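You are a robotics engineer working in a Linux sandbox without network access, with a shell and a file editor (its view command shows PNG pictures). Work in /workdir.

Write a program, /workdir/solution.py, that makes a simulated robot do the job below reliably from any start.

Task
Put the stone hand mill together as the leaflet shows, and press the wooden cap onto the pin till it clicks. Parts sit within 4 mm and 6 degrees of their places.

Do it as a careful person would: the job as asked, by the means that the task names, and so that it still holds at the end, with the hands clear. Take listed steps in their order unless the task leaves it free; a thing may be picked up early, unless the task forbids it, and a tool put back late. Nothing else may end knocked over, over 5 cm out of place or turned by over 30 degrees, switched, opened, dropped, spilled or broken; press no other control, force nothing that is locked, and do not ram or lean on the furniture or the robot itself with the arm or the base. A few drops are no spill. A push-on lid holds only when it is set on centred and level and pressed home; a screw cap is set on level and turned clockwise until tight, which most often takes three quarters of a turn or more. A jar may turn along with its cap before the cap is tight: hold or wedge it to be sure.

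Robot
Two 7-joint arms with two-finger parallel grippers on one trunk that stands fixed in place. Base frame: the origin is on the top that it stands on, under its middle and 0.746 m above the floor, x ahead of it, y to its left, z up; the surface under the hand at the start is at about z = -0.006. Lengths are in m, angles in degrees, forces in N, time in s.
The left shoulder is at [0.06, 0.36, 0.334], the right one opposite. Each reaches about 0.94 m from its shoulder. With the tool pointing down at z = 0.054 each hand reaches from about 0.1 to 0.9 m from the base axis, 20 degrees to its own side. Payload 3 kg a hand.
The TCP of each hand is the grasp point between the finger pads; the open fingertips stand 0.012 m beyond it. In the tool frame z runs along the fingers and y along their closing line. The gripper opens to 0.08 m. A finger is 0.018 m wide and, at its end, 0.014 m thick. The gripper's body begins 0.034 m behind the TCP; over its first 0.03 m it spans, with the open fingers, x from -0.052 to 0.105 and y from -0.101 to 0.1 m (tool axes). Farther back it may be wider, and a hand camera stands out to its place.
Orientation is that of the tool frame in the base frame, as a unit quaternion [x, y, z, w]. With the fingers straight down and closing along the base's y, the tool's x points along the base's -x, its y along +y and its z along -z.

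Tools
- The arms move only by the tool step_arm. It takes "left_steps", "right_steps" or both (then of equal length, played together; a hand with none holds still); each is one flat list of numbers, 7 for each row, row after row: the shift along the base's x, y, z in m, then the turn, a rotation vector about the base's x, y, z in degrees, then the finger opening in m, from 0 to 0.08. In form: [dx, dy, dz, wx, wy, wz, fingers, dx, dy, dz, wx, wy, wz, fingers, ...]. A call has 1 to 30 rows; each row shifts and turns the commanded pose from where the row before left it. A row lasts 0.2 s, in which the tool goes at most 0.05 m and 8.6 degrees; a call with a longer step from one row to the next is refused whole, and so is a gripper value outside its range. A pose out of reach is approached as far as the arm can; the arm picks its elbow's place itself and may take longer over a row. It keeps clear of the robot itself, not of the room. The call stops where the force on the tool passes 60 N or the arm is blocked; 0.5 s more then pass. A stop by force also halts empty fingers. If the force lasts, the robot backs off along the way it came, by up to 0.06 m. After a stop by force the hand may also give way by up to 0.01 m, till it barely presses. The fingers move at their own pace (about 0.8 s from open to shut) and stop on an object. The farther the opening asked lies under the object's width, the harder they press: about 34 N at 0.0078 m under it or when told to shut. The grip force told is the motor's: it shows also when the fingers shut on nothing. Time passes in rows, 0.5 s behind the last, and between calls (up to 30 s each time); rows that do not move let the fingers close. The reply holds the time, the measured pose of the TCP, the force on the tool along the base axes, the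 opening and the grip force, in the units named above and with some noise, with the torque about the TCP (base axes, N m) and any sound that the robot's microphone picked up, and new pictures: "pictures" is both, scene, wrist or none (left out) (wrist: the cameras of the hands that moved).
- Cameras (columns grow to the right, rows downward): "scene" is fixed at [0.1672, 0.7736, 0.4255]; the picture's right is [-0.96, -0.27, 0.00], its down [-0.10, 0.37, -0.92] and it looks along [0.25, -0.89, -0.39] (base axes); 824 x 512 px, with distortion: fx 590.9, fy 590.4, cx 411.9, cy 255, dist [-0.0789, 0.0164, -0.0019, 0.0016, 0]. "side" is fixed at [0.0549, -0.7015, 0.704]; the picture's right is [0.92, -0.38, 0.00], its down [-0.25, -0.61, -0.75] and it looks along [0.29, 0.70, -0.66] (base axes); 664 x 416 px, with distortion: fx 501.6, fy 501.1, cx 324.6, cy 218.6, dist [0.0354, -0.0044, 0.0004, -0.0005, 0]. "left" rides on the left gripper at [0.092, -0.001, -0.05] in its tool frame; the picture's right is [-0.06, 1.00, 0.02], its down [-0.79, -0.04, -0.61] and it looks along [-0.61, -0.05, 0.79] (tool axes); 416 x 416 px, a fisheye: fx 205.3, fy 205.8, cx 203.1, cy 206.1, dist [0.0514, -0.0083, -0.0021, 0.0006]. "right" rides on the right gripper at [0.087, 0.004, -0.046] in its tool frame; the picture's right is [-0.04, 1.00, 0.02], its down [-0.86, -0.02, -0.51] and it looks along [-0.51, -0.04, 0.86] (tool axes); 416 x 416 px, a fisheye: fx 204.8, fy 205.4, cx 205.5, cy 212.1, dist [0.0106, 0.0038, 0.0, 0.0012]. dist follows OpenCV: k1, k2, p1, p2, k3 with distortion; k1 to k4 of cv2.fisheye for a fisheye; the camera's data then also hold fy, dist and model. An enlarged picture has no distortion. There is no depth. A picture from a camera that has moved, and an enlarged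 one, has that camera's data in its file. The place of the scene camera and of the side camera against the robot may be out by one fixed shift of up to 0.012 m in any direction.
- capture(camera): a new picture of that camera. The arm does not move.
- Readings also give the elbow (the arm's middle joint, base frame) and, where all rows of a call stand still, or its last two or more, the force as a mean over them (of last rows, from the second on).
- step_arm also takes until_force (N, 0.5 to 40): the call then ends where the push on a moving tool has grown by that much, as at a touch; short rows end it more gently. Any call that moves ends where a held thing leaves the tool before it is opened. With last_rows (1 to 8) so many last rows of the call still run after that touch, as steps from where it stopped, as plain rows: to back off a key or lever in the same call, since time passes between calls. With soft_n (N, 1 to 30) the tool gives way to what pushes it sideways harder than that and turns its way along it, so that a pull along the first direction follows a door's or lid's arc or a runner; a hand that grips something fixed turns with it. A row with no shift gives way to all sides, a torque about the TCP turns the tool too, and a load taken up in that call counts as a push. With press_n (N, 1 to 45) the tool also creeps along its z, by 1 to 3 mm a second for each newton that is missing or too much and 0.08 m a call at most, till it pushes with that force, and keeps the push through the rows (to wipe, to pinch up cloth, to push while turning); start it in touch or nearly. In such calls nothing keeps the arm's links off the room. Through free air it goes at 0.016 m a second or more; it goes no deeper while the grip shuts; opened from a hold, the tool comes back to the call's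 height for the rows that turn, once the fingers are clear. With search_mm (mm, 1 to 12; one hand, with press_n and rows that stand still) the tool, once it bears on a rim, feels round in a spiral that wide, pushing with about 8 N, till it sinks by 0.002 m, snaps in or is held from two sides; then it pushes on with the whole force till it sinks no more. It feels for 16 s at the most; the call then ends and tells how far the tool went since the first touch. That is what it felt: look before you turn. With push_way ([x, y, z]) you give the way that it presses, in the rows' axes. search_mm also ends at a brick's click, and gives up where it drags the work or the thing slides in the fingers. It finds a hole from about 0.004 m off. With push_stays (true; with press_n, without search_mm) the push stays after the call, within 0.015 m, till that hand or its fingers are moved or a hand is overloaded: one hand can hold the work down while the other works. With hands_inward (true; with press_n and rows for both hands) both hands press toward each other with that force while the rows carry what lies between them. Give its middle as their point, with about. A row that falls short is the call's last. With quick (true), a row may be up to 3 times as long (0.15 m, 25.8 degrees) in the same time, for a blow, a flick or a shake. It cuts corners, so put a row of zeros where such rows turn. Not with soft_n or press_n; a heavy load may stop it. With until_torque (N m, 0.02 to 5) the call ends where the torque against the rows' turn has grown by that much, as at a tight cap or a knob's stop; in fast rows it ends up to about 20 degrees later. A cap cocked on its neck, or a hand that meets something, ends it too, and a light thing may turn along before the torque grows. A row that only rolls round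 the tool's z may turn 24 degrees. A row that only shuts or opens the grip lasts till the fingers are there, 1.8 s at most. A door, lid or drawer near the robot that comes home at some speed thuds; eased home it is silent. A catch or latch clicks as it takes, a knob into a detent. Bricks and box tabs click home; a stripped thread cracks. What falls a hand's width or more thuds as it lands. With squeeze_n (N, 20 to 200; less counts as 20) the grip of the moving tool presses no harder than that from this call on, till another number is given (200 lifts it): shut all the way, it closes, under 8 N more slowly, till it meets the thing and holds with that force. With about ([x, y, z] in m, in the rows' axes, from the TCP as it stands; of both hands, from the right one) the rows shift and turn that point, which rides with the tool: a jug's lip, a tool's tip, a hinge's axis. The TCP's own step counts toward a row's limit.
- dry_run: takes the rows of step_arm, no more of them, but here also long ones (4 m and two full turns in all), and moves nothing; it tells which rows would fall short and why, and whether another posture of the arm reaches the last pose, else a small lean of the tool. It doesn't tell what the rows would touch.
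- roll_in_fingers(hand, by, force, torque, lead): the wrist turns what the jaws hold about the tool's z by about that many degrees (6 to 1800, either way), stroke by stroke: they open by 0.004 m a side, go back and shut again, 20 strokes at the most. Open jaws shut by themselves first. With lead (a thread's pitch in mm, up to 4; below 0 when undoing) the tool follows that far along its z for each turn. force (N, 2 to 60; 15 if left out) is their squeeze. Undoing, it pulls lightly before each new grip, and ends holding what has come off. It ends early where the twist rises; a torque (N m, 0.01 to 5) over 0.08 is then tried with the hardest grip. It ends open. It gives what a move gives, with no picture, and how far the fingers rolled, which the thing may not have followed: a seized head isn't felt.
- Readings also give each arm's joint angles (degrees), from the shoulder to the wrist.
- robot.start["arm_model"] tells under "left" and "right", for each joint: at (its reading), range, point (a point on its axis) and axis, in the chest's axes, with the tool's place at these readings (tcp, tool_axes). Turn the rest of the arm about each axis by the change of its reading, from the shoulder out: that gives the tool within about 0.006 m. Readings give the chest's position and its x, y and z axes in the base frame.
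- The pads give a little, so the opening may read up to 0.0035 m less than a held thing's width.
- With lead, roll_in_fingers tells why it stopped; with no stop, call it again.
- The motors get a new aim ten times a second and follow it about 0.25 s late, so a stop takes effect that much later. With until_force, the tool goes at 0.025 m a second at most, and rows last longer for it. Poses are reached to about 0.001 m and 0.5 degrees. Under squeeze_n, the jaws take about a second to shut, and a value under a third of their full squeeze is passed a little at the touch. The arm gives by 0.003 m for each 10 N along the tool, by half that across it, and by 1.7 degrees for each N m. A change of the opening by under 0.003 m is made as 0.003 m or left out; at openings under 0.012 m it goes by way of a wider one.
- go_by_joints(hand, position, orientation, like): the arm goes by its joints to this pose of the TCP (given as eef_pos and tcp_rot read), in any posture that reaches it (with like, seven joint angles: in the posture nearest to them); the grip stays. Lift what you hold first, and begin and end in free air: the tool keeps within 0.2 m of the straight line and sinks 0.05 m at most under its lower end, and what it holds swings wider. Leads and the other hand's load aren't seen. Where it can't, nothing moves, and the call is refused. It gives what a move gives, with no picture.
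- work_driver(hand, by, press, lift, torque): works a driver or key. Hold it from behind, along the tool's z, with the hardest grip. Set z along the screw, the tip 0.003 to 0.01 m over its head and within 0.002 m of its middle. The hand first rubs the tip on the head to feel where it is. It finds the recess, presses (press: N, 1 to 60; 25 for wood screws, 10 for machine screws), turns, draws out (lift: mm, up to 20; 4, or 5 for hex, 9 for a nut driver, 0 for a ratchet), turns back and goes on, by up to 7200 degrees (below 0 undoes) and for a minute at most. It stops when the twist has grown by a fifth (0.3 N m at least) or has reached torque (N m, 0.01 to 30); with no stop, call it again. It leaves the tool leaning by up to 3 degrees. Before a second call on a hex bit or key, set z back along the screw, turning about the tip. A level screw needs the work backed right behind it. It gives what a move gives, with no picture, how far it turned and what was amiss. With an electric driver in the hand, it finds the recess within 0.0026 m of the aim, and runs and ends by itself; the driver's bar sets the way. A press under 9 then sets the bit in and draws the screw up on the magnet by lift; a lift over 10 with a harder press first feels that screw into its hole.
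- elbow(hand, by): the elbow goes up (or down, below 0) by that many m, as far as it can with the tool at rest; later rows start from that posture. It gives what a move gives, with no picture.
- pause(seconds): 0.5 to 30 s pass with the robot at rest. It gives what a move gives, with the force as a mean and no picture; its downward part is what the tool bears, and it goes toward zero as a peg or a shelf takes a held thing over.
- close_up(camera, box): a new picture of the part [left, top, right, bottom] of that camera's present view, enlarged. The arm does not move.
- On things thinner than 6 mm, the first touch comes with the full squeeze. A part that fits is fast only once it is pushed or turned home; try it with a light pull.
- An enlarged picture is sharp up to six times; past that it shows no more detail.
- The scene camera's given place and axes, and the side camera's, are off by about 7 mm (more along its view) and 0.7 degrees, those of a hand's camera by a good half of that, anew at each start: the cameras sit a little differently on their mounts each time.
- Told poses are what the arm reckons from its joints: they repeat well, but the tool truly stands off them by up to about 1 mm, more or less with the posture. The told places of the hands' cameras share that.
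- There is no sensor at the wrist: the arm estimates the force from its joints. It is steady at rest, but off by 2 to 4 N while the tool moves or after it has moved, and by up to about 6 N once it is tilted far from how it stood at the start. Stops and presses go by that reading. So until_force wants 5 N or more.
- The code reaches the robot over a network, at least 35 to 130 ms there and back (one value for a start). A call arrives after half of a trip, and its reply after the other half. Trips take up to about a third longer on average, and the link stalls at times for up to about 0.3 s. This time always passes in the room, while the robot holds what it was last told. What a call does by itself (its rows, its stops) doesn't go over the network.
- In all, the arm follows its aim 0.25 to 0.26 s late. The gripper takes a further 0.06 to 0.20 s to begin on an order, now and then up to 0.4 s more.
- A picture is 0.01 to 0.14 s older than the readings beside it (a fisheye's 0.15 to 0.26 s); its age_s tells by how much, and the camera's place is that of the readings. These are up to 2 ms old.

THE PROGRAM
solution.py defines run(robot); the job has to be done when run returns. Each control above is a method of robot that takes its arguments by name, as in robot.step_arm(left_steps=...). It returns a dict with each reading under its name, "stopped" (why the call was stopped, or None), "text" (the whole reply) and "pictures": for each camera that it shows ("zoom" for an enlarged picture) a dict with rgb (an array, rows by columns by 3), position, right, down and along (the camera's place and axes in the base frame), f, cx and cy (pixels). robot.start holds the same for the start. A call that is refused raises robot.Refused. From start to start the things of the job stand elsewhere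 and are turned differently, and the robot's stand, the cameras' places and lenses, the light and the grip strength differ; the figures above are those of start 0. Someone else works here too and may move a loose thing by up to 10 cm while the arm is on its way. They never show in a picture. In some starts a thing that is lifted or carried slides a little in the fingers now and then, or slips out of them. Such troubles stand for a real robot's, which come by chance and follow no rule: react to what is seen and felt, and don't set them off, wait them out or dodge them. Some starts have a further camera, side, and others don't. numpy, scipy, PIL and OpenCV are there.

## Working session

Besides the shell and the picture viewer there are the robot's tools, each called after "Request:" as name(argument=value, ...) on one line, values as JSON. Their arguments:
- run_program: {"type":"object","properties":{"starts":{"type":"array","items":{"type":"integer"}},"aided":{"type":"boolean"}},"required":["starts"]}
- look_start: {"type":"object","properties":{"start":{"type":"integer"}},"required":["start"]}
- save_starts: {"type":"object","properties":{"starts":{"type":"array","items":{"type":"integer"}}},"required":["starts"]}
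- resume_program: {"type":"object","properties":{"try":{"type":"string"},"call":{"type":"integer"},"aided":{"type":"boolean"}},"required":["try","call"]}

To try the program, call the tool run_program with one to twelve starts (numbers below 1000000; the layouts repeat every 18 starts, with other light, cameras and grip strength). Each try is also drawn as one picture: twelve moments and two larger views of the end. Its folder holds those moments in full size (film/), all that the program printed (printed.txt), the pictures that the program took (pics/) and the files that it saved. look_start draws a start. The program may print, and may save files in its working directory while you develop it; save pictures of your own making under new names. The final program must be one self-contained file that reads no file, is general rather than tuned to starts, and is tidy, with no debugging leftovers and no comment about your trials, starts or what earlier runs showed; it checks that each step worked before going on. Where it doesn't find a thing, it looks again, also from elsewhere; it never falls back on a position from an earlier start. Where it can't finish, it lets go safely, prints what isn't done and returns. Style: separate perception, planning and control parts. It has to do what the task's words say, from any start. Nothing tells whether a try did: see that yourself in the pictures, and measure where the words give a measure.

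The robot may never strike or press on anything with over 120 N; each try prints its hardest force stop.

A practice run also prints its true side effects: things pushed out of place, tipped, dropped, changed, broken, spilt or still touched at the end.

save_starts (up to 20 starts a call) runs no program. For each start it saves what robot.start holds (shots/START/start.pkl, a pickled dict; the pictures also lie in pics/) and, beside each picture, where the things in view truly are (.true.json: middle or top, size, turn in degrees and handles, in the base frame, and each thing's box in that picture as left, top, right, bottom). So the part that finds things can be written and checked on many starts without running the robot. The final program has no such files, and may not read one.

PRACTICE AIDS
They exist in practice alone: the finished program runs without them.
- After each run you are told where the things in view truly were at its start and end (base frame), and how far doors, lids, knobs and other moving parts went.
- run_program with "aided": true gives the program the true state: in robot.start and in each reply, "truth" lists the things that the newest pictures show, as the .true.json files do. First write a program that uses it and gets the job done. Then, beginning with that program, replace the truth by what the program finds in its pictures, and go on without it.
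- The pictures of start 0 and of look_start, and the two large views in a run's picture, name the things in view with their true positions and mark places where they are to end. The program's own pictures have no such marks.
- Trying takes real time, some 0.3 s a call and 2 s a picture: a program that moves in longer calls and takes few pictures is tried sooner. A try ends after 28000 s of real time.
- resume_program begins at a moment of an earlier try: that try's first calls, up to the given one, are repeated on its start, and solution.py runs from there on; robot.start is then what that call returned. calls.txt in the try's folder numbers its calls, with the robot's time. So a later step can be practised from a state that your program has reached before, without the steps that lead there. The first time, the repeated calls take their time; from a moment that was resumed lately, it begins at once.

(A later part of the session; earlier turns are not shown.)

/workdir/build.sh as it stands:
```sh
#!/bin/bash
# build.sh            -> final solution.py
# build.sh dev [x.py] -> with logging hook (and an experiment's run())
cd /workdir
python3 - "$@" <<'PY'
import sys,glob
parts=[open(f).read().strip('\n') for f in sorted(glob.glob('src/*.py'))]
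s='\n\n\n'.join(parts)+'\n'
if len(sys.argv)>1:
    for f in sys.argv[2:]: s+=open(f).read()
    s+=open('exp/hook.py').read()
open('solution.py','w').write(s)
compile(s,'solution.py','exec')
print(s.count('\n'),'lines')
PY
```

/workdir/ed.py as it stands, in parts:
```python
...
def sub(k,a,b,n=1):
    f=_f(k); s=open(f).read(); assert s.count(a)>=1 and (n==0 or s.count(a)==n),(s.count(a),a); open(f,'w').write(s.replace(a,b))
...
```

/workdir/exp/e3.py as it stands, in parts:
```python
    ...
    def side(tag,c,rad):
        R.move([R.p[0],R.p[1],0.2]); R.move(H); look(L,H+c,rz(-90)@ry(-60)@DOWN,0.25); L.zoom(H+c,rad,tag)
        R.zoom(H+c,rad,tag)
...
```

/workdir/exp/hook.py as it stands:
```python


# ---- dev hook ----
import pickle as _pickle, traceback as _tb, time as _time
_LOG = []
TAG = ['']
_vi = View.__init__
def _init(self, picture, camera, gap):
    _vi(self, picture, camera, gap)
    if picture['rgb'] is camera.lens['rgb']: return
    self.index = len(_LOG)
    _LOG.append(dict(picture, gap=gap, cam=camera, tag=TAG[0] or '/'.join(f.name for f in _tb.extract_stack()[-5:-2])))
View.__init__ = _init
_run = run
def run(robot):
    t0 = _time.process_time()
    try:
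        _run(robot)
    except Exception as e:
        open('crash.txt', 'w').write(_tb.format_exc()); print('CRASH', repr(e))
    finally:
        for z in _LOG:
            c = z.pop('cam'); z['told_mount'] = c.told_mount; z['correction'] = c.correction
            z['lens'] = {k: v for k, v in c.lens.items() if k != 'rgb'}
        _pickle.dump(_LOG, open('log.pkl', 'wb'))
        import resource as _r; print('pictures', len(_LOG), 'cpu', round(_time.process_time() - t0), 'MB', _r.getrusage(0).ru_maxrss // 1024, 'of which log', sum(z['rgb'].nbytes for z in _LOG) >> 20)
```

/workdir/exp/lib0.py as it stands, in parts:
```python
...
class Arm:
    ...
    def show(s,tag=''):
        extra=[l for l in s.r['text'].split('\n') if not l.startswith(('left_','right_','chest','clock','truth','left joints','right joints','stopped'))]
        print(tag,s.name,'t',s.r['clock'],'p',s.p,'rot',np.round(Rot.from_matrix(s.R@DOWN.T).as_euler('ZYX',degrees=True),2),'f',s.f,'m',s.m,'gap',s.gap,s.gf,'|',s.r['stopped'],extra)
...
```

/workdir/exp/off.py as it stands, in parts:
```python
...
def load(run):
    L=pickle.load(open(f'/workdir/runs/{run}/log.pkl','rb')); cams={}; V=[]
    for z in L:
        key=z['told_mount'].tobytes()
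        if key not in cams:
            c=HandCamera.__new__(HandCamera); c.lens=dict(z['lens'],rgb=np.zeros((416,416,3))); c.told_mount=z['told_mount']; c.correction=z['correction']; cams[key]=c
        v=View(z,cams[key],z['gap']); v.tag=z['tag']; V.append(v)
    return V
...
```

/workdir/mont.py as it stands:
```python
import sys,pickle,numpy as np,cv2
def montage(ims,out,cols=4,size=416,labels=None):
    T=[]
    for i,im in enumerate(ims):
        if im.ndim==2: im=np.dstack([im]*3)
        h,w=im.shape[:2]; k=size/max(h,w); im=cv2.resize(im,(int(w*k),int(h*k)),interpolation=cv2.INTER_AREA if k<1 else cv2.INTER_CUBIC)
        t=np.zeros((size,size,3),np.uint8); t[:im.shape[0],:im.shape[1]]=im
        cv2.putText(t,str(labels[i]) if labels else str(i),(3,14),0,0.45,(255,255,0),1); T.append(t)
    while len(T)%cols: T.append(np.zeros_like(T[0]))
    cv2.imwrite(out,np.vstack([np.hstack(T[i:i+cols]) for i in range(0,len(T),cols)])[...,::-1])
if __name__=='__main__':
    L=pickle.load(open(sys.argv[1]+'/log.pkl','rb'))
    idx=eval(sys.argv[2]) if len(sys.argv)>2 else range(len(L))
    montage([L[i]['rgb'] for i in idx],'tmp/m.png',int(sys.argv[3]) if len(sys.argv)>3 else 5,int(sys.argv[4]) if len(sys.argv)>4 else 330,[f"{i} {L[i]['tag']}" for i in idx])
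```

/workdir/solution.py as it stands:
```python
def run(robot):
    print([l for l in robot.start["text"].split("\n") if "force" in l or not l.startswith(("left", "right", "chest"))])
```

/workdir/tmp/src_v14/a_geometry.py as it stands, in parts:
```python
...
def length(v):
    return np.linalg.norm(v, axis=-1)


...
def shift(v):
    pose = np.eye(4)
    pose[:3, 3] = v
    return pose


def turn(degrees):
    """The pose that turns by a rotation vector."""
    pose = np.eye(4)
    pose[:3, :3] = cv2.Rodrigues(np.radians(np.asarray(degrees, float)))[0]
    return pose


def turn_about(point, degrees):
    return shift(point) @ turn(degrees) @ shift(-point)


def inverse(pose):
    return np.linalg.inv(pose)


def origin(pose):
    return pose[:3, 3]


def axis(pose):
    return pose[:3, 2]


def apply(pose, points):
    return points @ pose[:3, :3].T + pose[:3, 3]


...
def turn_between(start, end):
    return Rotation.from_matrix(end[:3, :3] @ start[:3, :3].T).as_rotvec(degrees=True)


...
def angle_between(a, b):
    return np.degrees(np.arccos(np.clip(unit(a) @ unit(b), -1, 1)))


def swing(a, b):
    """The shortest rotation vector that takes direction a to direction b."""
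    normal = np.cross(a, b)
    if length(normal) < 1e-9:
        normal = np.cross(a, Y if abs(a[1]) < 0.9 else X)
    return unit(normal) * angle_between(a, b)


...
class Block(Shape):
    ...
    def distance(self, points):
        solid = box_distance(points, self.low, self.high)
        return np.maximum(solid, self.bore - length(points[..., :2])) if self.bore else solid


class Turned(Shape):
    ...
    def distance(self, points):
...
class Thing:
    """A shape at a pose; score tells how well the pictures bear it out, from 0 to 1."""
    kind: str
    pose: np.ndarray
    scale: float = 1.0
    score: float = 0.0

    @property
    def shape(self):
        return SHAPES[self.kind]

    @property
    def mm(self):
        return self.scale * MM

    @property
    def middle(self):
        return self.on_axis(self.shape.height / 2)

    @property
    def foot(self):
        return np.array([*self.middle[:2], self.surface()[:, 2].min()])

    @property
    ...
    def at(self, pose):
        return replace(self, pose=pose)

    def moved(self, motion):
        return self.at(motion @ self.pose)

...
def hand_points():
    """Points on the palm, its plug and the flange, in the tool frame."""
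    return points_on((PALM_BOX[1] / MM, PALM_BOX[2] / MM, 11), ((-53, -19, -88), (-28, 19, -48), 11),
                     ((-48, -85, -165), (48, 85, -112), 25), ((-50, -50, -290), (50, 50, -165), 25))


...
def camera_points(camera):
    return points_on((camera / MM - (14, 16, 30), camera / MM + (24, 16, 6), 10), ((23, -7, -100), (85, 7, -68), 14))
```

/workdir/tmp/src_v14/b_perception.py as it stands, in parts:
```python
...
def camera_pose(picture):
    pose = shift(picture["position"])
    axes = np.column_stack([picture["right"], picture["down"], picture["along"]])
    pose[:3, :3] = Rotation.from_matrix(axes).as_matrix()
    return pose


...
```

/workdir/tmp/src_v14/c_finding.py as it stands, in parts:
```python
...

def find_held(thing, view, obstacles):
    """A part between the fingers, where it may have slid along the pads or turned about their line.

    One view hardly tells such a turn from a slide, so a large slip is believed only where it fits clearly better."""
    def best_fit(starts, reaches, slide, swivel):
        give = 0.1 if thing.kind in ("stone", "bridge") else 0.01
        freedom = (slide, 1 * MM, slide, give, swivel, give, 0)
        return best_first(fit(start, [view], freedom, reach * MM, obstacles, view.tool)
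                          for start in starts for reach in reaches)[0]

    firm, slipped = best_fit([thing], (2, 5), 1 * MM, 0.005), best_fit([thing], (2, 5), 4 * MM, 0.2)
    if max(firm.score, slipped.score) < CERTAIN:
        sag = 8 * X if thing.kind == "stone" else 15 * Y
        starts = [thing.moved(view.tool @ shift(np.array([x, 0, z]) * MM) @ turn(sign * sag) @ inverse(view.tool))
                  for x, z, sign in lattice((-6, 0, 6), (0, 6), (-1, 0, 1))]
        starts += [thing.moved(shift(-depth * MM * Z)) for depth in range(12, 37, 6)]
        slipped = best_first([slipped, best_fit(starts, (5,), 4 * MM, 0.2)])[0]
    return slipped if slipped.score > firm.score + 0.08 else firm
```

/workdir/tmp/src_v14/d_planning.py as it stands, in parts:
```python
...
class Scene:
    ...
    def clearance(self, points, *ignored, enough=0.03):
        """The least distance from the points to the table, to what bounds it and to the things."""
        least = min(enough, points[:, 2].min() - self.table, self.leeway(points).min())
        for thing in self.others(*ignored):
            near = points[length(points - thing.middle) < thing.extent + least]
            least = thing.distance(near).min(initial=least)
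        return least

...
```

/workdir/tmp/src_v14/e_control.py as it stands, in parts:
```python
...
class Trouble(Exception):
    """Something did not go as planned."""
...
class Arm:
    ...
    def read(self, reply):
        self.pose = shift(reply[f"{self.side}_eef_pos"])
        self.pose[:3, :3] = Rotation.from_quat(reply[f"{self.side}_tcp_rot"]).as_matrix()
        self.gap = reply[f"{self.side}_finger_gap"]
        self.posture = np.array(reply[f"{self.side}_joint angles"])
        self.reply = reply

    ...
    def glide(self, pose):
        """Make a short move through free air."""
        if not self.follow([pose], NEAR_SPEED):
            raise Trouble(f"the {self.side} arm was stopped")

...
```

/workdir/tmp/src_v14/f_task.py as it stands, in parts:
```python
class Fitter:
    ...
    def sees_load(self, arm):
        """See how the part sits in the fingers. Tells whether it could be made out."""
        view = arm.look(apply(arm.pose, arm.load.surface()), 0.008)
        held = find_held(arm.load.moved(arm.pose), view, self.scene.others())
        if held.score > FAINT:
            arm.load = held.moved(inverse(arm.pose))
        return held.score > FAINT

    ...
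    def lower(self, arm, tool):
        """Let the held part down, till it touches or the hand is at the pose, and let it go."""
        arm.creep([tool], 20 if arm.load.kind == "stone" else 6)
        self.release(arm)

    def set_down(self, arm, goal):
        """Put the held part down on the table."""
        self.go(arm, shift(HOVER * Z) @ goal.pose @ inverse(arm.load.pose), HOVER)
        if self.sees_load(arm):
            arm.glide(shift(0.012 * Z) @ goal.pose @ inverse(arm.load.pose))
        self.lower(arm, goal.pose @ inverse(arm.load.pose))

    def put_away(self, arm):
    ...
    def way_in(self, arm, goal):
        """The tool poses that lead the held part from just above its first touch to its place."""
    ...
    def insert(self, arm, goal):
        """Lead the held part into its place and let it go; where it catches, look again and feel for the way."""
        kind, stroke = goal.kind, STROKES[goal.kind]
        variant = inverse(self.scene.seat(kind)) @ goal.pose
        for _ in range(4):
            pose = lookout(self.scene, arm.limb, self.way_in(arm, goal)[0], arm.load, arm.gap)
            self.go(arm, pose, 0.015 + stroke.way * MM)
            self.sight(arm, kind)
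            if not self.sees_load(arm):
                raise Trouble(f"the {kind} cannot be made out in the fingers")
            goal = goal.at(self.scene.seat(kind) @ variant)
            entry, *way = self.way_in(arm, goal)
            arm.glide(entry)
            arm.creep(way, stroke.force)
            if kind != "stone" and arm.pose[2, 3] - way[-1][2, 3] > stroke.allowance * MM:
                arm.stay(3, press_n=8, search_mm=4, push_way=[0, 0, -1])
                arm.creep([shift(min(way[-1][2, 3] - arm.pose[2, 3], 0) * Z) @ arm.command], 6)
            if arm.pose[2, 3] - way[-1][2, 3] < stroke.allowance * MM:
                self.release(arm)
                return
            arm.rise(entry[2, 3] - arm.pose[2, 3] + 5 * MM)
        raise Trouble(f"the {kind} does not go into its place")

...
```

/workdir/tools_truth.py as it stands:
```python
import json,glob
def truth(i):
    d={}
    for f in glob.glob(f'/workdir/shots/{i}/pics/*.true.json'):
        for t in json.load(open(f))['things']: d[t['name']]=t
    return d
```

View /workdir/tmp/m.png

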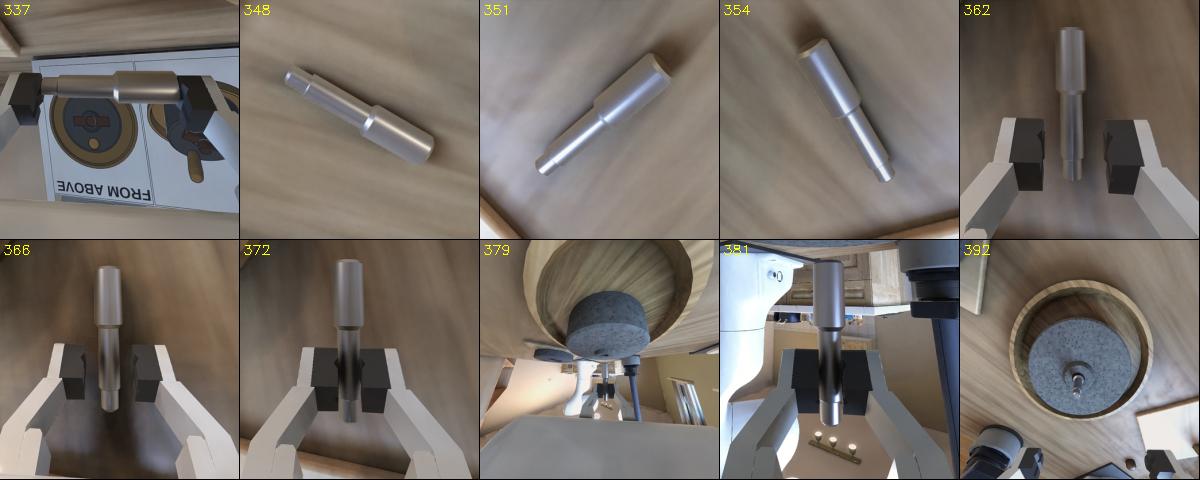

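Request:
resume_program(try="068_start173", call=343)

```text
start 173: the program ran to its end; ended at 574 s after 0 calls; force stops 0; side effects: the hand isn't clear of mill base; picture: runs/073_start173/film.png
truly, at the start (base frame, m): stone mill base middle [0.294, 0.01, 0.023], turned -90.0 degrees; steel pivot pin middle [0.416, -0.241, 0.037], turned -62.0 degrees; upper millstone middle [0.301, 0.272, 0.019], turned -49.0 degrees; wooden bridge middle [0.421, -0.406, 0.009], turned -91.0 degrees; wooden mill handle middle [0.356, -0.317, 0.051], turned 125.0 degrees; wooden pin cap middle [0.199, -0.291, 0.005], turned 81.0 degrees; hand mill leaflet middle [0.604, -0.012, 0.126], turned -90.0 degrees; beech socket board middle [0.356, -0.268, 0.006], turned -111.0 degrees; square beech board middle [0.296, 0.273, -0.002], turned -74.0 degrees
truly, at the end (base frame, m): stone mill base middle [0.294, 0.009, 0.023], turned -90.0 degrees; steel pivot pin middle [0.414, -0.134, 0.001], turned -13.0 degrees; upper millstone middle [0.301, 0.272, 0.019], turned -49.0 degrees; wooden bridge middle [0.421, -0.406, 0.009], turned -91.0 degrees; wooden mill handle middle [0.356, -0.317, 0.051], turned 125.0 degrees; wooden pin cap middle [0.199, -0.291, 0.005], turned 81.0 degrees; square beech board middle [0.296, 0.273, -0.002], turned -74.0 degrees; beech socket board middle [0.356, -0.268, 0.006], turned -111.0 degrees; hand mill leaflet middle [0.604, -0.012, 0.126], turned -90.0 degrees
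['clock: 573.5', 'left_wrist_force: [2.0, 0.1, 1.6]', 'left_gripper_force: 48.9', 'right_wrist_force: [0.0, 1.2, 0.0]', 'right_gripper_force: 0.0']
```

Request:
resume_program(try="068_start173", call=352)

```text
start 173: the program ran to its end; ended at 586 s after 0 calls; force stops 0; side effects: none; picture: runs/074_start173/film.png
truly, at the start (base frame, m): stone mill base middle [0.294, 0.01, 0.023], turned -90.0 degrees; steel pivot pin middle [0.416, -0.241, 0.037], turned -62.0 degrees; upper millstone middle [0.301, 0.272, 0.019], turned -49.0 degrees; wooden bridge middle [0.421, -0.406, 0.009], turned -91.0 degrees; wooden mill handle middle [0.356, -0.317, 0.051], turned 125.0 degrees; wooden pin cap middle [0.199, -0.291, 0.005], turned 81.0 degrees; hand mill leaflet middle [0.604, -0.012, 0.126], turned -90.0 degrees; beech socket board middle [0.356, -0.268, 0.006], turned -111.0 degrees; square beech board middle [0.296, 0.273, -0.002], turned -74.0 degrees
truly, at the end (base frame, m): stone mill base middle [0.294, 0.009, 0.023], turned -90.0 degrees; steel pivot pin middle [0.414, -0.134, 0.001], turned -13.0 degrees; upper millstone middle [0.301, 0.272, 0.019], turned -49.0 degrees; wooden bridge middle [0.421, -0.406, 0.009], turned -91.0 degrees; wooden mill handle middle [0.356, -0.317, 0.051], turned 125.0 degrees; wooden pin cap middle [0.199, -0.291, 0.005], turned 81.0 degrees; beech socket board middle [0.356, -0.268, 0.006], turned -111.0 degrees; hand mill leaflet middle [0.604, -0.012, 0.126], turned -90.0 degrees; square beech board middle [0.296, 0.273, -0.002], turned -74.0 degrees
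['1.09 times; it has an f, cx and cy of its own']
```

View /workdir/runs/073_start173/film.png

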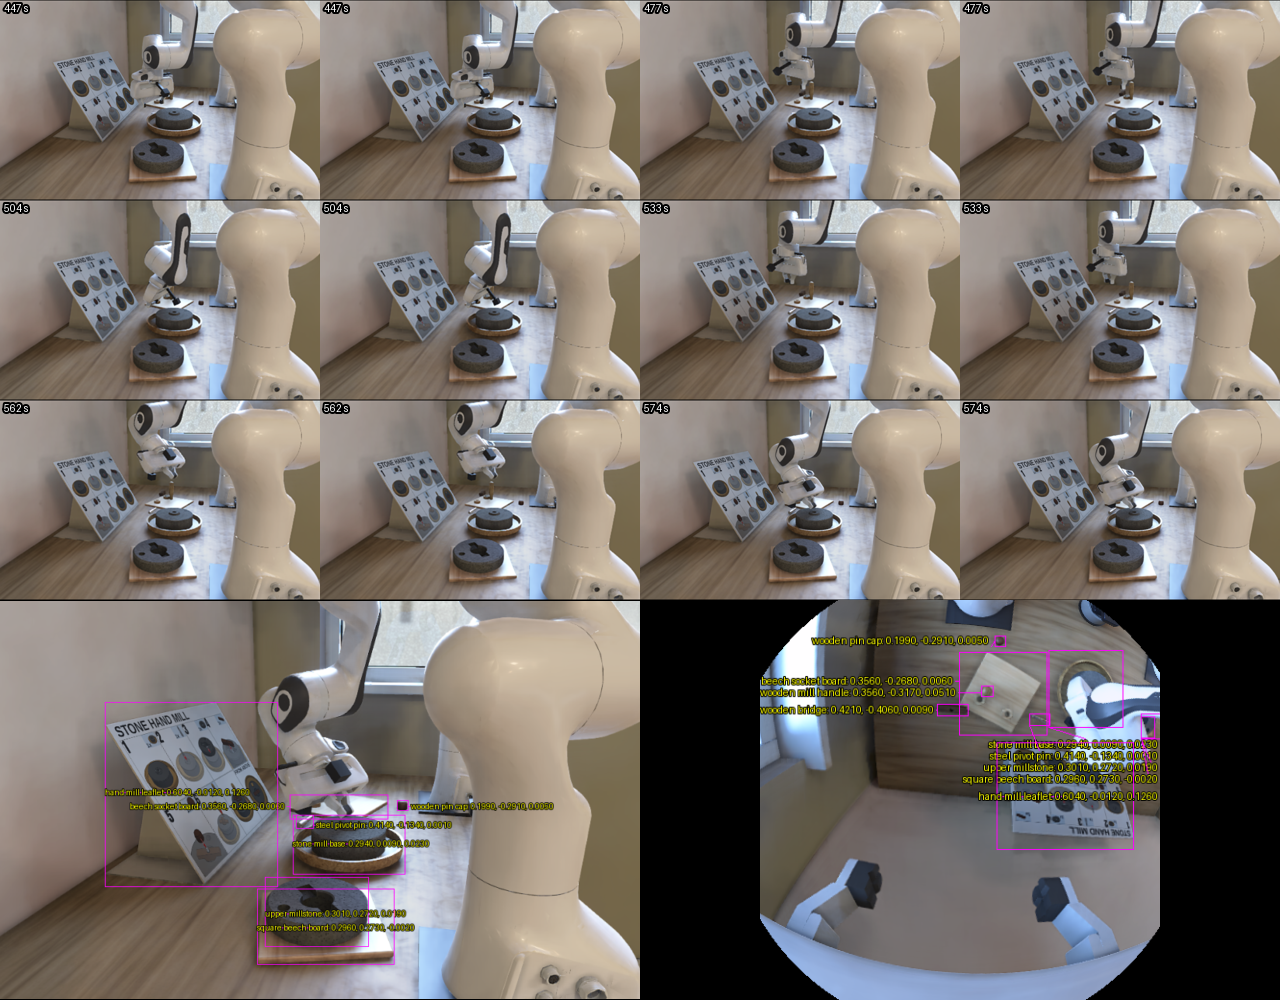

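Request:
resume_program(try="068_start173", call=301)

```text
start 173: the program ran to its end; ended at 508 s after 0 calls; force stops 1, the hardest at 60 N; side effects: mill pin is still touched; picture: runs/075_start173/film.png
truly, at the start (base frame, m): stone mill base middle [0.294, 0.01, 0.023], turned -90.0 degrees; steel pivot pin middle [0.416, -0.241, 0.037], turned -62.0 degrees; upper millstone middle [0.301, 0.272, 0.019], turned -49.0 degrees; wooden bridge middle [0.421, -0.406, 0.009], turned -91.0 degrees; wooden mill handle middle [0.356, -0.317, 0.051], turned 125.0 degrees; wooden pin cap middle [0.199, -0.291, 0.005], turned 81.0 degrees; hand mill leaflet middle [0.604, -0.012, 0.126], turned -90.0 degrees; beech socket board middle [0.356, -0.268, 0.006], turned -111.0 degrees; square beech board middle [0.296, 0.273, -0.002], turned -74.0 degrees
truly, at the end (base frame, m): stone mill base middle [0.294, 0.009, 0.023], turned -90.0 degrees; steel pivot pin middle [0.414, -0.119, 0.011], turned -12.0 degrees; upper millstone middle [0.301, 0.272, 0.019], turned -49.0 degrees; wooden bridge middle [0.421, -0.406, 0.009], turned -91.0 degrees; wooden mill handle middle [0.356, -0.317, 0.051], turned 125.0 degrees; wooden pin cap middle [0.199, -0.291, 0.005], turned 81.0 degrees; beech socket board middle [0.356, -0.268, 0.006], turned -111.0 degrees; hand mill leaflet middle [0.604, -0.012, 0.126], turned -90.0 degrees; square beech board middle [0.296, 0.273, -0.002], turned -74.0 degrees
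['clock: 507.5', 'left_wrist_force: [1.1, 0.2, -0.6]', 'left_gripper_force: 64.0', 'right_wrist_force: [0.3, 1.3, 0.6]', 'right_gripper_force: 0.0', 'stops so far: 1, the hardest at 60 N', 'stopped in row 4 (left hand): the force on the tool passed its limit at 60 N (the readings are from after the stop); the commanded pose is now the measured one']
```

View /workdir/runs/075_start173/film.png

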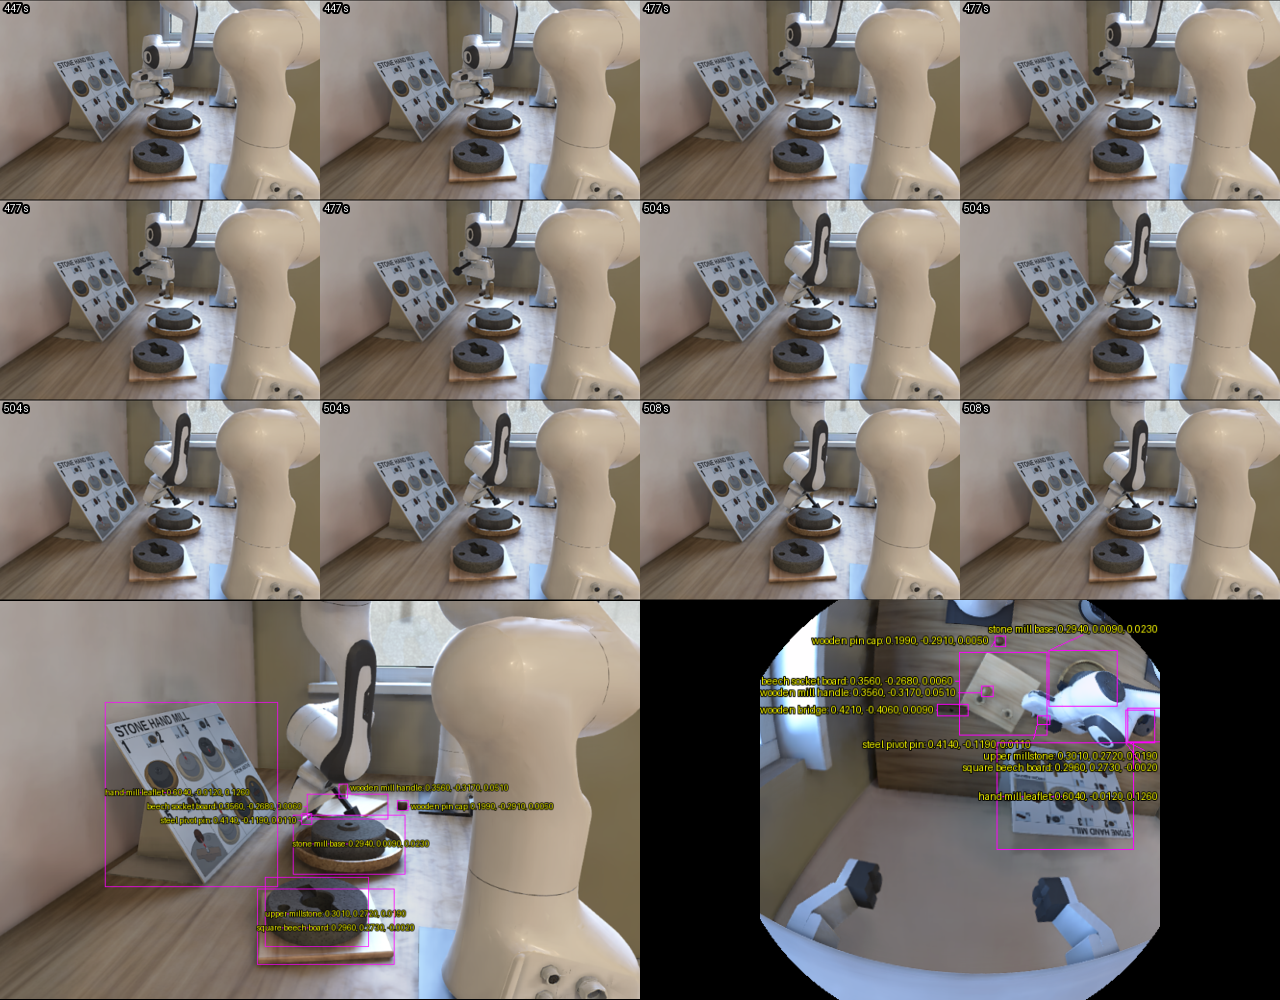

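```bash
cd /workdir && ./build.sh && cmp solution.py tmp/final_v14.py && echo same
```

```text
2334 lines
same
```

```bash
cd /workdir && cat > tmp/cl.py <<'E'
exec(open('exp/off.py').read())
import json
R='runs/068_start173/pics/'
def cam(n): return camera_pose(json.load(open(glob.glob(R+f'{n}*.json')[0])))
import os
S=pickle.load(open('shots/173/start.pkl','rb')) if os.path.exists('shots/173/start.pkl') else None
T0=shift(S['left_eef_pos']); T0[:3,:3]=Rotation.from_quat(S['left_tcp_rot']).as_matrix()
mount=inverse(T0)@cam('000_left'); print('mount',origin(mount))
base=Thing('base',shift([0.294,0.0097,0.023-0.029*1.03]),1.03)
for n,dz in ((321,0),(325,0),(330,0),(337,0),(337,-0.025),(337,-0.035)):
    T=shift(dz*Z)@cam(n)@inverse(mount)
    C=apply(T,camera_points(origin(mount))); H=apply(T,hand_points())
    print(n,dz,origin(T),'lean',round(angle_between(axis(T),-Z),1),'y tilt',round(np.degrees(np.arcsin(T[2,1])),1),'cam',round(base.distance(C).min()*1e3,1),'hand',round(base.distance(H).min()*1e3,1))
E
ls shots/173 2>/dev/null
```

```text
(no output)
```

Request:
save_starts(starts=[173])

```text
shots/173: start.pkl, pics/000_scene.true.json, pics/000_right.true.json, pics/000_left.true.json, pics/000_side.true.json
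```

```bash
cd /workdir && python3 tmp/cl.py
```

```text
mount [ 0.0893 -0.0043 -0.0512]
321 0 [ 0.3766 -0.0922  0.032 ] lean 0.1 y tilt 0.1 cam 28.6 hand 32.8
325 0 [ 0.3765 -0.0919  0.0094] lean 0.1 y tilt 0.1 cam 7.9 hand 21.2
330 0 [ 0.3762 -0.0922  0.0394] lean 0.1 y tilt 0.1 cam 35.7 hand 37.3
337 0 [ 0.4094 -0.1178  0.044 ] lean 26.3 y tilt 1.1 cam 12.2 hand 39.4
337 -0.025 [ 0.4094 -0.1178  0.019 ] lean 26.3 y tilt 1.1 cam -1.9 hand 18.6
337 -0.035 [ 0.4094 -0.1178  0.009 ] lean 26.3 y tilt 1.1 cam -6.0 hand 8.6
```

```bash
cd /workdir && grep -n "def swing" -A6 src/a_geometry.py; grep -n "^def unit" -A3 src/a_geometry.py; cat > tmp/e16.py <<'E'
exec(open('ed.py').read())
sub('a','''    @property
    def has_heading(self):
        """A round thing that stands on end has none: it looks the same from every side."""
        return type(self.shape) is not Turned or 10 < self.tilt < 170
''','''    @property
    def is_round(self):
        return type(self.shape) is Turned

    @property
    def has_heading(self):
        """A round thing that stands on end has none: it looks the same from every side."""
        return not self.is_round or 10 < self.tilt < 170
''')
sub('c','''def find_held(''','''def unspun(seen, before):
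    """The thing as it is seen, less any turn of a round one about its own axis, which no picture can show."""
    if not seen.is_round:
        return seen
    tipped = before.moved(turn_about(before.middle, swing(axis(before.pose), axis(seen.pose))))
    return seen.at(shift(seen.middle - before.middle) @ tipped.pose)


def find_held(''')
sub('c','''    return slipped if slipped.score > firm.score + 0.08 else firm''','''    return unspun(slipped, thing) if slipped.score > firm.score + 0.08 else firm''')
sub('f','''    def set_down(self, arm, goal):
        """Put the held part down on the table."""
        self.go(arm, shift(HOVER * Z) @ goal.pose @ inverse(arm.load.pose), HOVER)
        if self.sees_load(arm):
            arm.glide(shift(0.012 * Z) @ goal.pose @ inverse(arm.load.pose))
        self.lower(arm, goal.pose @ inverse(arm.load.pose))
''','''    def check_room(self, arm, tool):
        """A part that has shifted in the fingers brings the hand down elsewhere than was planned."""
        if self.scene.clearance(apply(tool, np.concatenate([arm.limb.hand, arm.limb.camera_body]))) < 0:
            raise Trouble(f"the {arm.load.kind} has shifted in the fingers and leaves the hand no room")

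    def set_down(self, arm, goal):
        """Put the held part down on the table."""
        self.go(arm, shift(HOVER * Z) @ goal.pose @ inverse(arm.load.pose), HOVER)
        seen = self.sees_load(arm)
        tool = goal.pose @ inverse(arm.load.pose)
        self.check_room(arm, tool)
        if seen:
            arm.glide(shift(0.012 * Z) @ tool)
        self.lower(arm, tool)
''')
sub('f','''            entry, *way = self.way_in(arm, goal)
            arm.glide(entry)''','''            entry, *way = self.way_in(arm, goal)
            self.check_room(arm, way[-1])
            arm.glide(entry)''')
E
python3 tmp/e16.py && ./build.sh; awk 'length>120{print FILENAME":"FNR}' src/*.py; python3 exp/unused.py
python3 - <<'E'
exec(open('/workdir/exp/off.py').read())
a=Thing('pin',shift([.3,.1,.02])@turn(90*X)@turn(33*Z),1.02)
for name,M in (('spin',turn(26*Y)),('tip',turn(12*X)),('both',turn(12*Z)@turn(26*Y)),('none',np.eye(4))):
    s=a.moved(shift([.003,0,.001])@turn_about(a.middle,turn_between(np.eye(4),M))); u=unspun(s,a)
    print(name,np.round(turn_between(a.pose,u.pose),2),length(u.middle-s.middle),angle_between(axis(u.pose),axis(s.pose)))
E
timeout 500 exp/par.sh exp/mock.py "range(9)" "range(9,18)" 2>&1 | cut -d'|' -f2,3 | tail -20; cat exp/dropper.py | head -40
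```

```text
93:def swing(a, b):
94-    """The shortest rotation vector that takes direction a to direction b."""
95-    normal = np.cross(a, b)
96-    if length(normal) < 1e-9:
97-        normal = np.cross(a, Y if abs(a[1]) < 0.9 else X)
98-    return unit(normal) * angle_between(a, b)
99-
30:def unit(v):
31-    return v / np.maximum(np.linalg.norm(v, axis=-1, keepdims=True), 1e-12)
32-
33-
2355 lines
unused run 2351
spin [0. 0. 0.] 0.0 0.0
tip [12. -0.  0.] 0.0 0.0
both [-0. -0. 12.] 0.0 0.0
none [0. 0. 0.] 0.0 0.0
 The mill is assembled. | [] 107p 296c 12s
 The mill is assembled. | [] 107p 295c 20s
 The mill is assembled. | ['r edge@raise_hands', 'r edge@find_base/park'] 107p 301c 12s
 The mill is assembled. | [] 114p 333c 21s
 The mill is assembled. | [] 107p 296c 20s
 The mill is assembled. | ['r edge@raise_hands', 'r edge@find_base'] 128p 402c 41s
 The mill is assembled. | [] 114p 326c 28s
 The mill is assembled. | ['r edge@raise_hands', 'r edge@find_base/park'] 121p 366c 56s
 The mill is assembled. | [] 107p 294c 24s
 The mill is assembled. | [] 114p 329c 20s
 The mill is assembled. | [] 114p 331c 27s
 The mill is assembled. | [] 107p 294c 27s
 The mill is assembled. | [] 107p 290c 10s
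 The mill is assembled. | [] 107p 298c 19s
 The mill is assembled. | [] 107p 302c 12s
 The mill is assembled. | [] 107p 297c 13s
 The mill is assembled. | [] 107p 295c 12s
 The mill is assembled. | [] 114p 347c 26s


# ---- dev: let parts fall near the mill ----
_go = Fitter.go; _DONE = set()
def _dropgo(self, arm, goal, sink):
    k = arm.load and arm.load.kind
    if k in DROPS and k not in _DONE and any(f.name == 'insert' for f in _tb.extract_stack()):
        _DONE.add(k); rng = np.random.default_rng(int(abs(goal[0, 3]) * 1e7)); goal = arm.pose if FROM_PICK else goal
        for _ in range(20):
            off = apply(turn(rng.uniform(0, 360) * Z), X) * rng.uniform(*DROPS[k])
            low = apply(goal, arm.carried())[:, 2].min()
            if self.crew.travel(arm, shift(off + (self.scene.free_height + 0.01 - low) * Z) @ turn_about(origin(goal), rng.normal(size=3) * 9) @ goal): break
        _say('DROP', k, off * 1e3); print('DROP', k, round(length(off) * 1e3))
        arm.load = None; arm.set_fingers(0.08); raise Trouble('dropped')
    _go(self, arm, goal, sink)
Fitter.go = _dropgo
_ds = Job.do_step; _LAST = []
def _step(self, kind):
    try: _ds(self, kind)
    except Trouble as t:
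        _LAST.append(str(t))
        if len(_LAST) >= 2 and _LAST[-1] == _LAST[-2] and ('no way' in str(t) or 'not to be' in str(t)):
            _pickle.dump(({k: (t.pose, t.scale) for k, t in self.scene.things.items()}, self.scene.table, self.scene.scale, self.scene.midline), open('scene.pkl', 'wb'))
            raise RuntimeError('gave up')
        raise
Job.do_step = _step
```

```bash
cd /workdir && rm -rf tmp/src_v15; cp -r src tmp/src_v15; cp solution.py tmp/final_v15.py; tail -8 solution.py
```

```text
            print("The mill is assembled.")


def run(robot):
    job = Job(robot)
    job.assemble()
    job.withdraw()
    job.report()
```

Request:
run_program(starts=[192,193,194,195,196,197,198,199,200,201,202,203])

```text
start 192: the program ran to its end; ended at 801 s after 492 calls; force stops 0; side effects: none; picture: runs/077_start192/film.png
truly, at the start (base frame, m): stone mill base middle [0.32, 0.05, 0.023], turned -94.0 degrees; steel pivot pin middle [0.375, -0.118, 0.037], turned -109.0 degrees; upper millstone middle [0.337, 0.292, 0.02], turned -42.0 degrees; wooden bridge middle [0.476, -0.179, 0.004], turned 90.0 degrees; wooden mill handle middle [0.267, -0.319, 0.006], turned 29.0 degrees; wooden pin cap middle [0.436, -0.287, 0.006], turned 65.0 degrees; hand mill leaflet middle [0.584, 0.145, 0.128], turned -79.0 degrees; beech socket board middle [0.336, -0.166, 0.007], turned -84.0 degrees
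truly, at the end (base frame, m): stone mill base middle [0.32, 0.05, 0.023], turned -94.0 degrees; steel pivot pin middle [0.32, 0.05, 0.06], turned -79.0 degrees; upper millstone middle [0.319, 0.051, 0.06], turned -132.0 degrees; wooden bridge middle [0.32, 0.05, 0.074], turned 48.0 degrees; wooden mill handle middle [0.356, 0.018, 0.098], turned 7.0 degrees; wooden pin cap middle [0.32, 0.05, 0.095], turned 89.0 degrees
Trouble: the right arm cannot get to its work.
The mill is assembled.

start 193: the program ran to its end; ended at 684 s after 435 calls; force stops 0; side effects: none; picture: runs/077_start193/film.png
truly, at the start (base frame, m): stone mill base middle [0.264, 0.031, 0.02], turned -107.0 degrees; steel pivot pin middle [0.308, -0.198, 0.033], turned 146.0 degrees; upper millstone middle [0.344, 0.256, 0.016], turned -105.0 degrees; wooden bridge middle [0.378, -0.173, 0.005], turned 65.0 degrees; wooden mill handle middle [0.352, -0.286, 0.036], turned -1.0 degrees; wooden pin cap middle [0.131, -0.239, 0.003], turned 106.0 degrees; hand mill leaflet middle [0.573, 0.026, 0.125], turned -96.0 degrees; square beech board middle [0.313, 0.255, -0.003], turned -95.0 degrees; beech socket board middle [0.257, -0.232, 0.004], turned -101.0 degrees
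truly, at the end (base frame, m): stone mill base middle [0.265, 0.031, 0.02], turned -106.0 degrees; steel pivot pin middle [0.264, 0.031, 0.056], turned 161.0 degrees; upper millstone middle [0.263, 0.031, 0.057], turned -120.0 degrees; wooden bridge middle [0.264, 0.031, 0.07], turned 60.0 degrees; wooden mill handle middle [0.304, 0.007, 0.094], turned 14.0 degrees; wooden pin cap middle [0.264, 0.031, 0.091], turned 8.0 degrees
The mill is assembled.

start 194: the program ran to its end; ended at 1083 s after 650 calls; force stops 0; side effects: none; picture: runs/077_start194/film.png
truly, at the start (base frame, m): stone mill base middle [0.284, 0.018, 0.02], turned -97.0 degrees; steel pivot pin middle [0.301, -0.179, 0.034], turned -122.0 degrees; upper millstone middle [0.253, 0.27, 0.016], turned -62.0 degrees; wooden bridge middle [0.164, -0.209, 0.006], turned 36.0 degrees; wooden mill handle middle [0.42, -0.173, 0.037], turned -137.0 degrees; wooden pin cap middle [0.34, -0.21, 0.013], turned -100.0 degrees; hand mill leaflet middle [0.564, 0.022, 0.125], turned -89.0 degrees; beech socket board middle [0.287, -0.221, 0.004], turned -85.0 degrees; square beech board middle [0.284, 0.234, -0.003], turned -75.0 degrees
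truly, at the end (base frame, m): stone mill base middle [0.284, 0.018, 0.02], turned -97.0 degrees; steel pivot pin middle [0.284, 0.018, 0.057], turned 77.0 degrees; upper millstone middle [0.285, 0.018, 0.058], turned -119.0 degrees; wooden bridge middle [0.284, 0.018, 0.071], turned 60.0 degrees; wooden mill handle middle [0.328, -0.006, 0.096], turned -108.0 degrees; wooden pin cap middle [0.284, 0.018, 0.092], turned -38.0 degrees
Trouble: the pin slipped out of the fingers.
Trouble: the pin slipped out of the fingers.
The mill is assembled.

start 195: the program ran to its end; ended at 689 s after 439 calls; force stops 0; side effects: none; picture: runs/077_start195/film.png
truly, at the start (base frame, m): stone mill base middle [0.318, 0.037, 0.019], turned -92.0 degrees; steel pivot pin middle [0.336, -0.158, 0.032], turned -104.0 degrees; upper millstone middle [0.305, 0.274, 0.016], turned 29.0 degrees; wooden bridge middle [0.22, -0.158, 0.01], turned -71.0 degrees; wooden mill handle middle [0.247, -0.315, 0.035], turned -165.0 degrees; wooden pin cap middle [0.295, -0.125, 0.012], turned -145.0 degrees; hand mill leaflet middle [0.585, -0.014, 0.125], turned -84.0 degrees; beech socket board middle [0.308, -0.184, 0.004], turned -74.0 degrees; square beech board middle [0.329, 0.248, -0.003], turned -82.0 degrees
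truly, at the end (base frame, m): stone mill base middle [0.317, 0.039, 0.019], turned -92.0 degrees; steel pivot pin middle [0.317, 0.039, 0.055], turned -93.0 degrees; upper millstone middle [0.318, 0.038, 0.055], turned 48.0 degrees; wooden bridge middle [0.317, 0.039, 0.068], turned -132.0 degrees; wooden mill handle middle [0.283, 0.069, 0.091], turned 112.0 degrees; wooden pin cap middle [0.317, 0.039, 0.087], turned -124.0 degrees
The mill is assembled.

start 196: the program ran to its end; ended at 709 s after 425 calls; force stops 0; side effects: none; picture: runs/077_start196/film.png
truly, at the start (base frame, m): stone mill base middle [0.324, 0.065, 0.023], turned -85.0 degrees; steel pivot pin middle [0.368, -0.123, 0.037], turned 159.0 degrees; upper millstone middle [0.315, 0.29, 0.019], turned 138.0 degrees; wooden bridge middle [0.235, -0.188, 0.011], turned 127.0 degrees; wooden mill handle middle [0.333, -0.296, 0.05], turned -118.0 degrees; wooden pin cap middle [0.409, -0.083, 0.005], turned -179.0 degrees; hand mill leaflet middle [0.586, 0.076, 0.127], turned -87.0 degrees; beech socket board middle [0.362, -0.209, 0.006], turned -48.0 degrees; square beech board middle [0.302, 0.268, -0.001], turned -80.0 degrees
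truly, at the end (base frame, m): stone mill base middle [0.324, 0.064, 0.023], turned -85.0 degrees; steel pivot pin middle [0.324, 0.065, 0.061], turned -173.0 degrees; upper millstone middle [0.323, 0.065, 0.061], turned 59.0 degrees; wooden bridge middle [0.324, 0.064, 0.075], turned 59.0 degrees; wooden mill handle middle [0.28, 0.091, 0.1], turned -102.0 degrees; wooden pin cap middle [0.324, 0.065, 0.096], turned -180.0 degrees
The mill is assembled.

start 197: the program ran to its end; ended at 804 s after 492 calls; force stops 0; side effects: none; picture: runs/077_start197/film.png
truly, at the start (base frame, m): stone mill base middle [0.28, -0.225, 0.024], turned -115.0 degrees; steel pivot pin middle [0.309, -0.447, 0.037], turned -67.0 degrees; upper millstone middle [0.265, -0.006, 0.02], turned -155.0 degrees; wooden bridge middle [0.131, -0.567, 0.004], turned 137.0 degrees; wooden mill handle middle [0.374, -0.412, 0.041], turned -32.0 degrees; wooden pin cap middle [0.271, -0.552, 0.016], turned -45.0 degrees; hand mill leaflet middle [0.558, -0.29, 0.127], turned -90.0 degrees; beech socket board middle [0.268, -0.496, 0.007], turned -86.0 degrees; square beech board middle [0.285, -0.004, 0.0], turned -97.0 degrees
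truly, at the end (base frame, m): stone mill base middle [0.281, -0.225, 0.024], turned -115.0 degrees; steel pivot pin middle [0.281, -0.225, 0.061], turned -22.0 degrees; upper millstone middle [0.281, -0.224, 0.062], turned 150.0 degrees; wooden bridge middle [0.281, -0.225, 0.076], turned -30.0 degrees; wooden mill handle middle [0.256, -0.267, 0.101], turned -45.0 degrees; wooden pin cap middle [0.281, -0.224, 0.098], turned 2.0 degrees
The mill is assembled.

start 198: the program ran to its end; ended at 672 s after 427 calls; force stops 0; side effects: none; picture: runs/077_start198/film.png
truly, at the start (base frame, m): stone mill base middle [0.261, -0.005, 0.023], turned -85.0 degrees; steel pivot pin middle [0.331, -0.197, 0.036], turned 139.0 degrees; upper millstone middle [0.307, 0.229, 0.019], turned 143.0 degrees; wooden bridge middle [0.407, -0.369, 0.003], turned -65.0 degrees; wooden mill handle middle [0.267, -0.362, 0.039], turned 145.0 degrees; wooden pin cap middle [0.423, -0.252, 0.005], turned -35.0 degrees; hand mill leaflet middle [0.569, -0.028, 0.127], turned -86.0 degrees; beech socket board middle [0.289, -0.243, 0.006], turned -87.0 degrees; square beech board middle [0.271, 0.211, -0.001], turned -92.0 degrees
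truly, at the end (base frame, m): stone mill base middle [0.261, -0.005, 0.023], turned -85.0 degrees; steel pivot pin middle [0.261, -0.005, 0.06], turned 125.0 degrees; upper millstone middle [0.261, -0.004, 0.06], turned 75.0 degrees; wooden bridge middle [0.261, -0.005, 0.074], turned 76.0 degrees; wooden mill handle middle [0.213, 0.009, 0.098], turned 76.0 degrees; wooden pin cap middle [0.261, -0.005, 0.094], turned 7.0 degrees
The mill is assembled.

start 199: the program ran to its end; ended at 679 s after 426 calls; force stops 0; side effects: none; picture: runs/077_start199/film.png
truly, at the start (base frame, m): stone mill base middle [0.354, 0.097, 0.028], turned -105.0 degrees; steel pivot pin middle [0.352, -0.1, 0.042], turned -15.0 degrees; upper millstone middle [0.339, 0.367, 0.025], turned -6.0 degrees; wooden bridge middle [0.426, -0.206, 0.014], turned -144.0 degrees; wooden mill handle middle [0.25, -0.26, 0.045], turned -156.0 degrees; wooden pin cap middle [0.191, -0.253, 0.01], turned -56.0 degrees; hand mill leaflet middle [0.584, 0.128, 0.132], turned -91.0 degrees; square beech board middle [0.328, 0.329, 0.005], turned -87.0 degrees
truly, at the end (base frame, m): stone mill base middle [0.354, 0.097, 0.028], turned -105.0 degrees; steel pivot pin middle [0.354, 0.098, 0.066], turned 17.0 degrees; upper millstone middle [0.354, 0.096, 0.066], turned 46.0 degrees; wooden bridge middle [0.354, 0.097, 0.08], turned -134.0 degrees; wooden mill handle middle [0.318, 0.131, 0.105], turned -96.0 degrees; wooden pin cap middle [0.354, 0.098, 0.102], turned 49.0 degrees
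The mill is assembled.

start 200: the program ran to its end; ended at 692 s after 435 calls; force stops 0; side effects: none; picture: runs/077_start200/film.png
truly, at the start (base frame, m): stone mill base middle [0.313, 0.055, 0.024], turned -93.0 degrees; steel pivot pin middle [0.342, -0.153, 0.038], turned 14.0 degrees; upper millstone middle [0.347, 0.384, 0.018], turned 26.0 degrees; wooden bridge middle [0.218, -0.122, 0.013], turned -3.0 degrees; wooden mill handle middle [0.295, -0.314, 0.042], turned 152.0 degrees; wooden pin cap middle [0.18, -0.175, 0.004], turned -154.0 degrees; hand mill leaflet middle [0.558, 0.044, 0.125], turned -97.0 degrees; beech socket board middle [0.304, -0.178, 0.005], turned -85.0 degrees; square beech board middle [0.334, 0.328, -0.003], turned -87.0 degrees
truly, at the end (base frame, m): stone mill base middle [0.312, 0.054, 0.024], turned -93.0 degrees; steel pivot pin middle [0.311, 0.054, 0.064], turned 22.0 degrees; upper millstone middle [0.312, 0.055, 0.064], turned 77.0 degrees; wooden bridge middle [0.311, 0.054, 0.08], turned -103.0 degrees; wooden mill handle middle [0.26, 0.067, 0.106], turned -154.0 degrees; wooden pin cap middle [0.311, 0.054, 0.103], turned 141.0 degrees
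The mill is assembled.

start 201: the program ran to its end; ended at 872 s after 537 calls; force stops 0; side effects: none; picture: runs/077_start201/film.png
truly, at the start (base frame, m): stone mill base middle [0.247, 0.014, 0.026], turned -81.0 degrees; steel pivot pin middle [0.346, -0.182, 0.039], turned 23.0 degrees; upper millstone middle [0.316, 0.283, 0.022], turned -88.0 degrees; wooden bridge middle [0.238, -0.355, 0.013], turned 129.0 degrees; wooden mill handle middle [0.394, -0.202, 0.042], turned -150.0 degrees; wooden pin cap middle [0.399, -0.316, 0.008], turned -78.0 degrees; hand mill leaflet middle [0.544, 0.009, 0.131], turned -90.0 degrees; square beech board middle [0.3, 0.255, 0.003], turned -96.0 degrees; beech socket board middle [0.292, -0.252, 0.009], turned -89.0 degrees
truly, at the end (base frame, m): stone mill base middle [0.248, 0.014, 0.026], turned -81.0 degrees; steel pivot pin middle [0.248, 0.014, 0.062], turned -1.0 degrees; upper millstone middle [0.247, 0.014, 0.062], turned -104.0 degrees; wooden bridge middle [0.248, 0.014, 0.075], turned -103.0 degrees; wooden mill handle middle [0.294, 0.003, 0.099], turned -138.0 degrees; wooden pin cap middle [0.248, 0.014, 0.096], turned -3.0 degrees
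Trouble: the bridge seems to have moved.
The mill is assembled.

start 202: the program ran to its end; ended at 835 s after 503 calls; force stops 0; side effects: none; picture: runs/077_start202/film.png
truly, at the start (base frame, m): stone mill base middle [0.278, 0.12, 0.02], turned -84.0 degrees; steel pivot pin middle [0.279, -0.118, 0.034], turned -134.0 degrees; upper millstone middle [0.262, 0.374, 0.016], turned 72.0 degrees; wooden bridge middle [0.144, -0.076, 0.006], turned 141.0 degrees; wooden mill handle middle [0.224, -0.274, 0.037], turned -64.0 degrees; wooden pin cap middle [0.324, -0.164, 0.012], turned 93.0 degrees; hand mill leaflet middle [0.515, 0.085, 0.124], turned -92.0 degrees; square beech board middle [0.308, 0.359, -0.004], turned -64.0 degrees; beech socket board middle [0.245, -0.151, 0.003], turned -108.0 degrees
truly, at the end (base frame, m): stone mill base middle [0.278, 0.121, 0.02], turned -84.0 degrees; steel pivot pin middle [0.279, 0.121, 0.058], turned -104.0 degrees; upper millstone middle [0.279, 0.121, 0.058], turned 87.0 degrees; wooden bridge middle [0.278, 0.12, 0.072], turned 87.0 degrees; wooden mill handle middle [0.23, 0.123, 0.097], turned -130.0 degrees; wooden pin cap middle [0.279, 0.121, 0.092], turned 101.0 degrees
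Trouble: the cap seems to have moved.
The mill is assembled.

start 203: the program ran to its end; ended at 931 s after 567 calls; force stops 0; side effects: none; picture: runs/077_start203/film.png
truly, at the start (base frame, m): stone mill base middle [0.276, 0.0, 0.028], turned -98.0 degrees; steel pivot pin middle [0.331, -0.194, 0.043], turned 146.0 degrees; upper millstone middle [0.248, 0.266, 0.024], turned 150.0 degrees; wooden bridge middle [0.409, -0.353, 0.008], turned -95.0 degrees; wooden mill handle middle [0.42, -0.226, 0.046], turned 100.0 degrees; wooden pin cap middle [0.345, -0.364, 0.009], turned -66.0 degrees; hand mill leaflet middle [0.53, 0.037, 0.13], turned -83.0 degrees; beech socket board middle [0.287, -0.246, 0.01], turned -85.0 degrees; square beech board middle [0.264, 0.281, 0.002], turned -69.0 degrees
truly, at the end (base frame, m): stone mill base middle [0.278, -0.001, 0.028], turned -98.0 degrees; steel pivot pin middle [0.278, -0.001, 0.068], turned 160.0 degrees; upper millstone middle [0.277, 0.0, 0.068], turned 63.0 degrees; wooden bridge middle [0.278, -0.001, 0.083], turned 63.0 degrees; wooden mill handle middle [0.23, 0.024, 0.11], turned 133.0 degrees; wooden pin cap middle [0.278, -0.001, 0.105], turned -59.0 degrees
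The mill is assembled.
```

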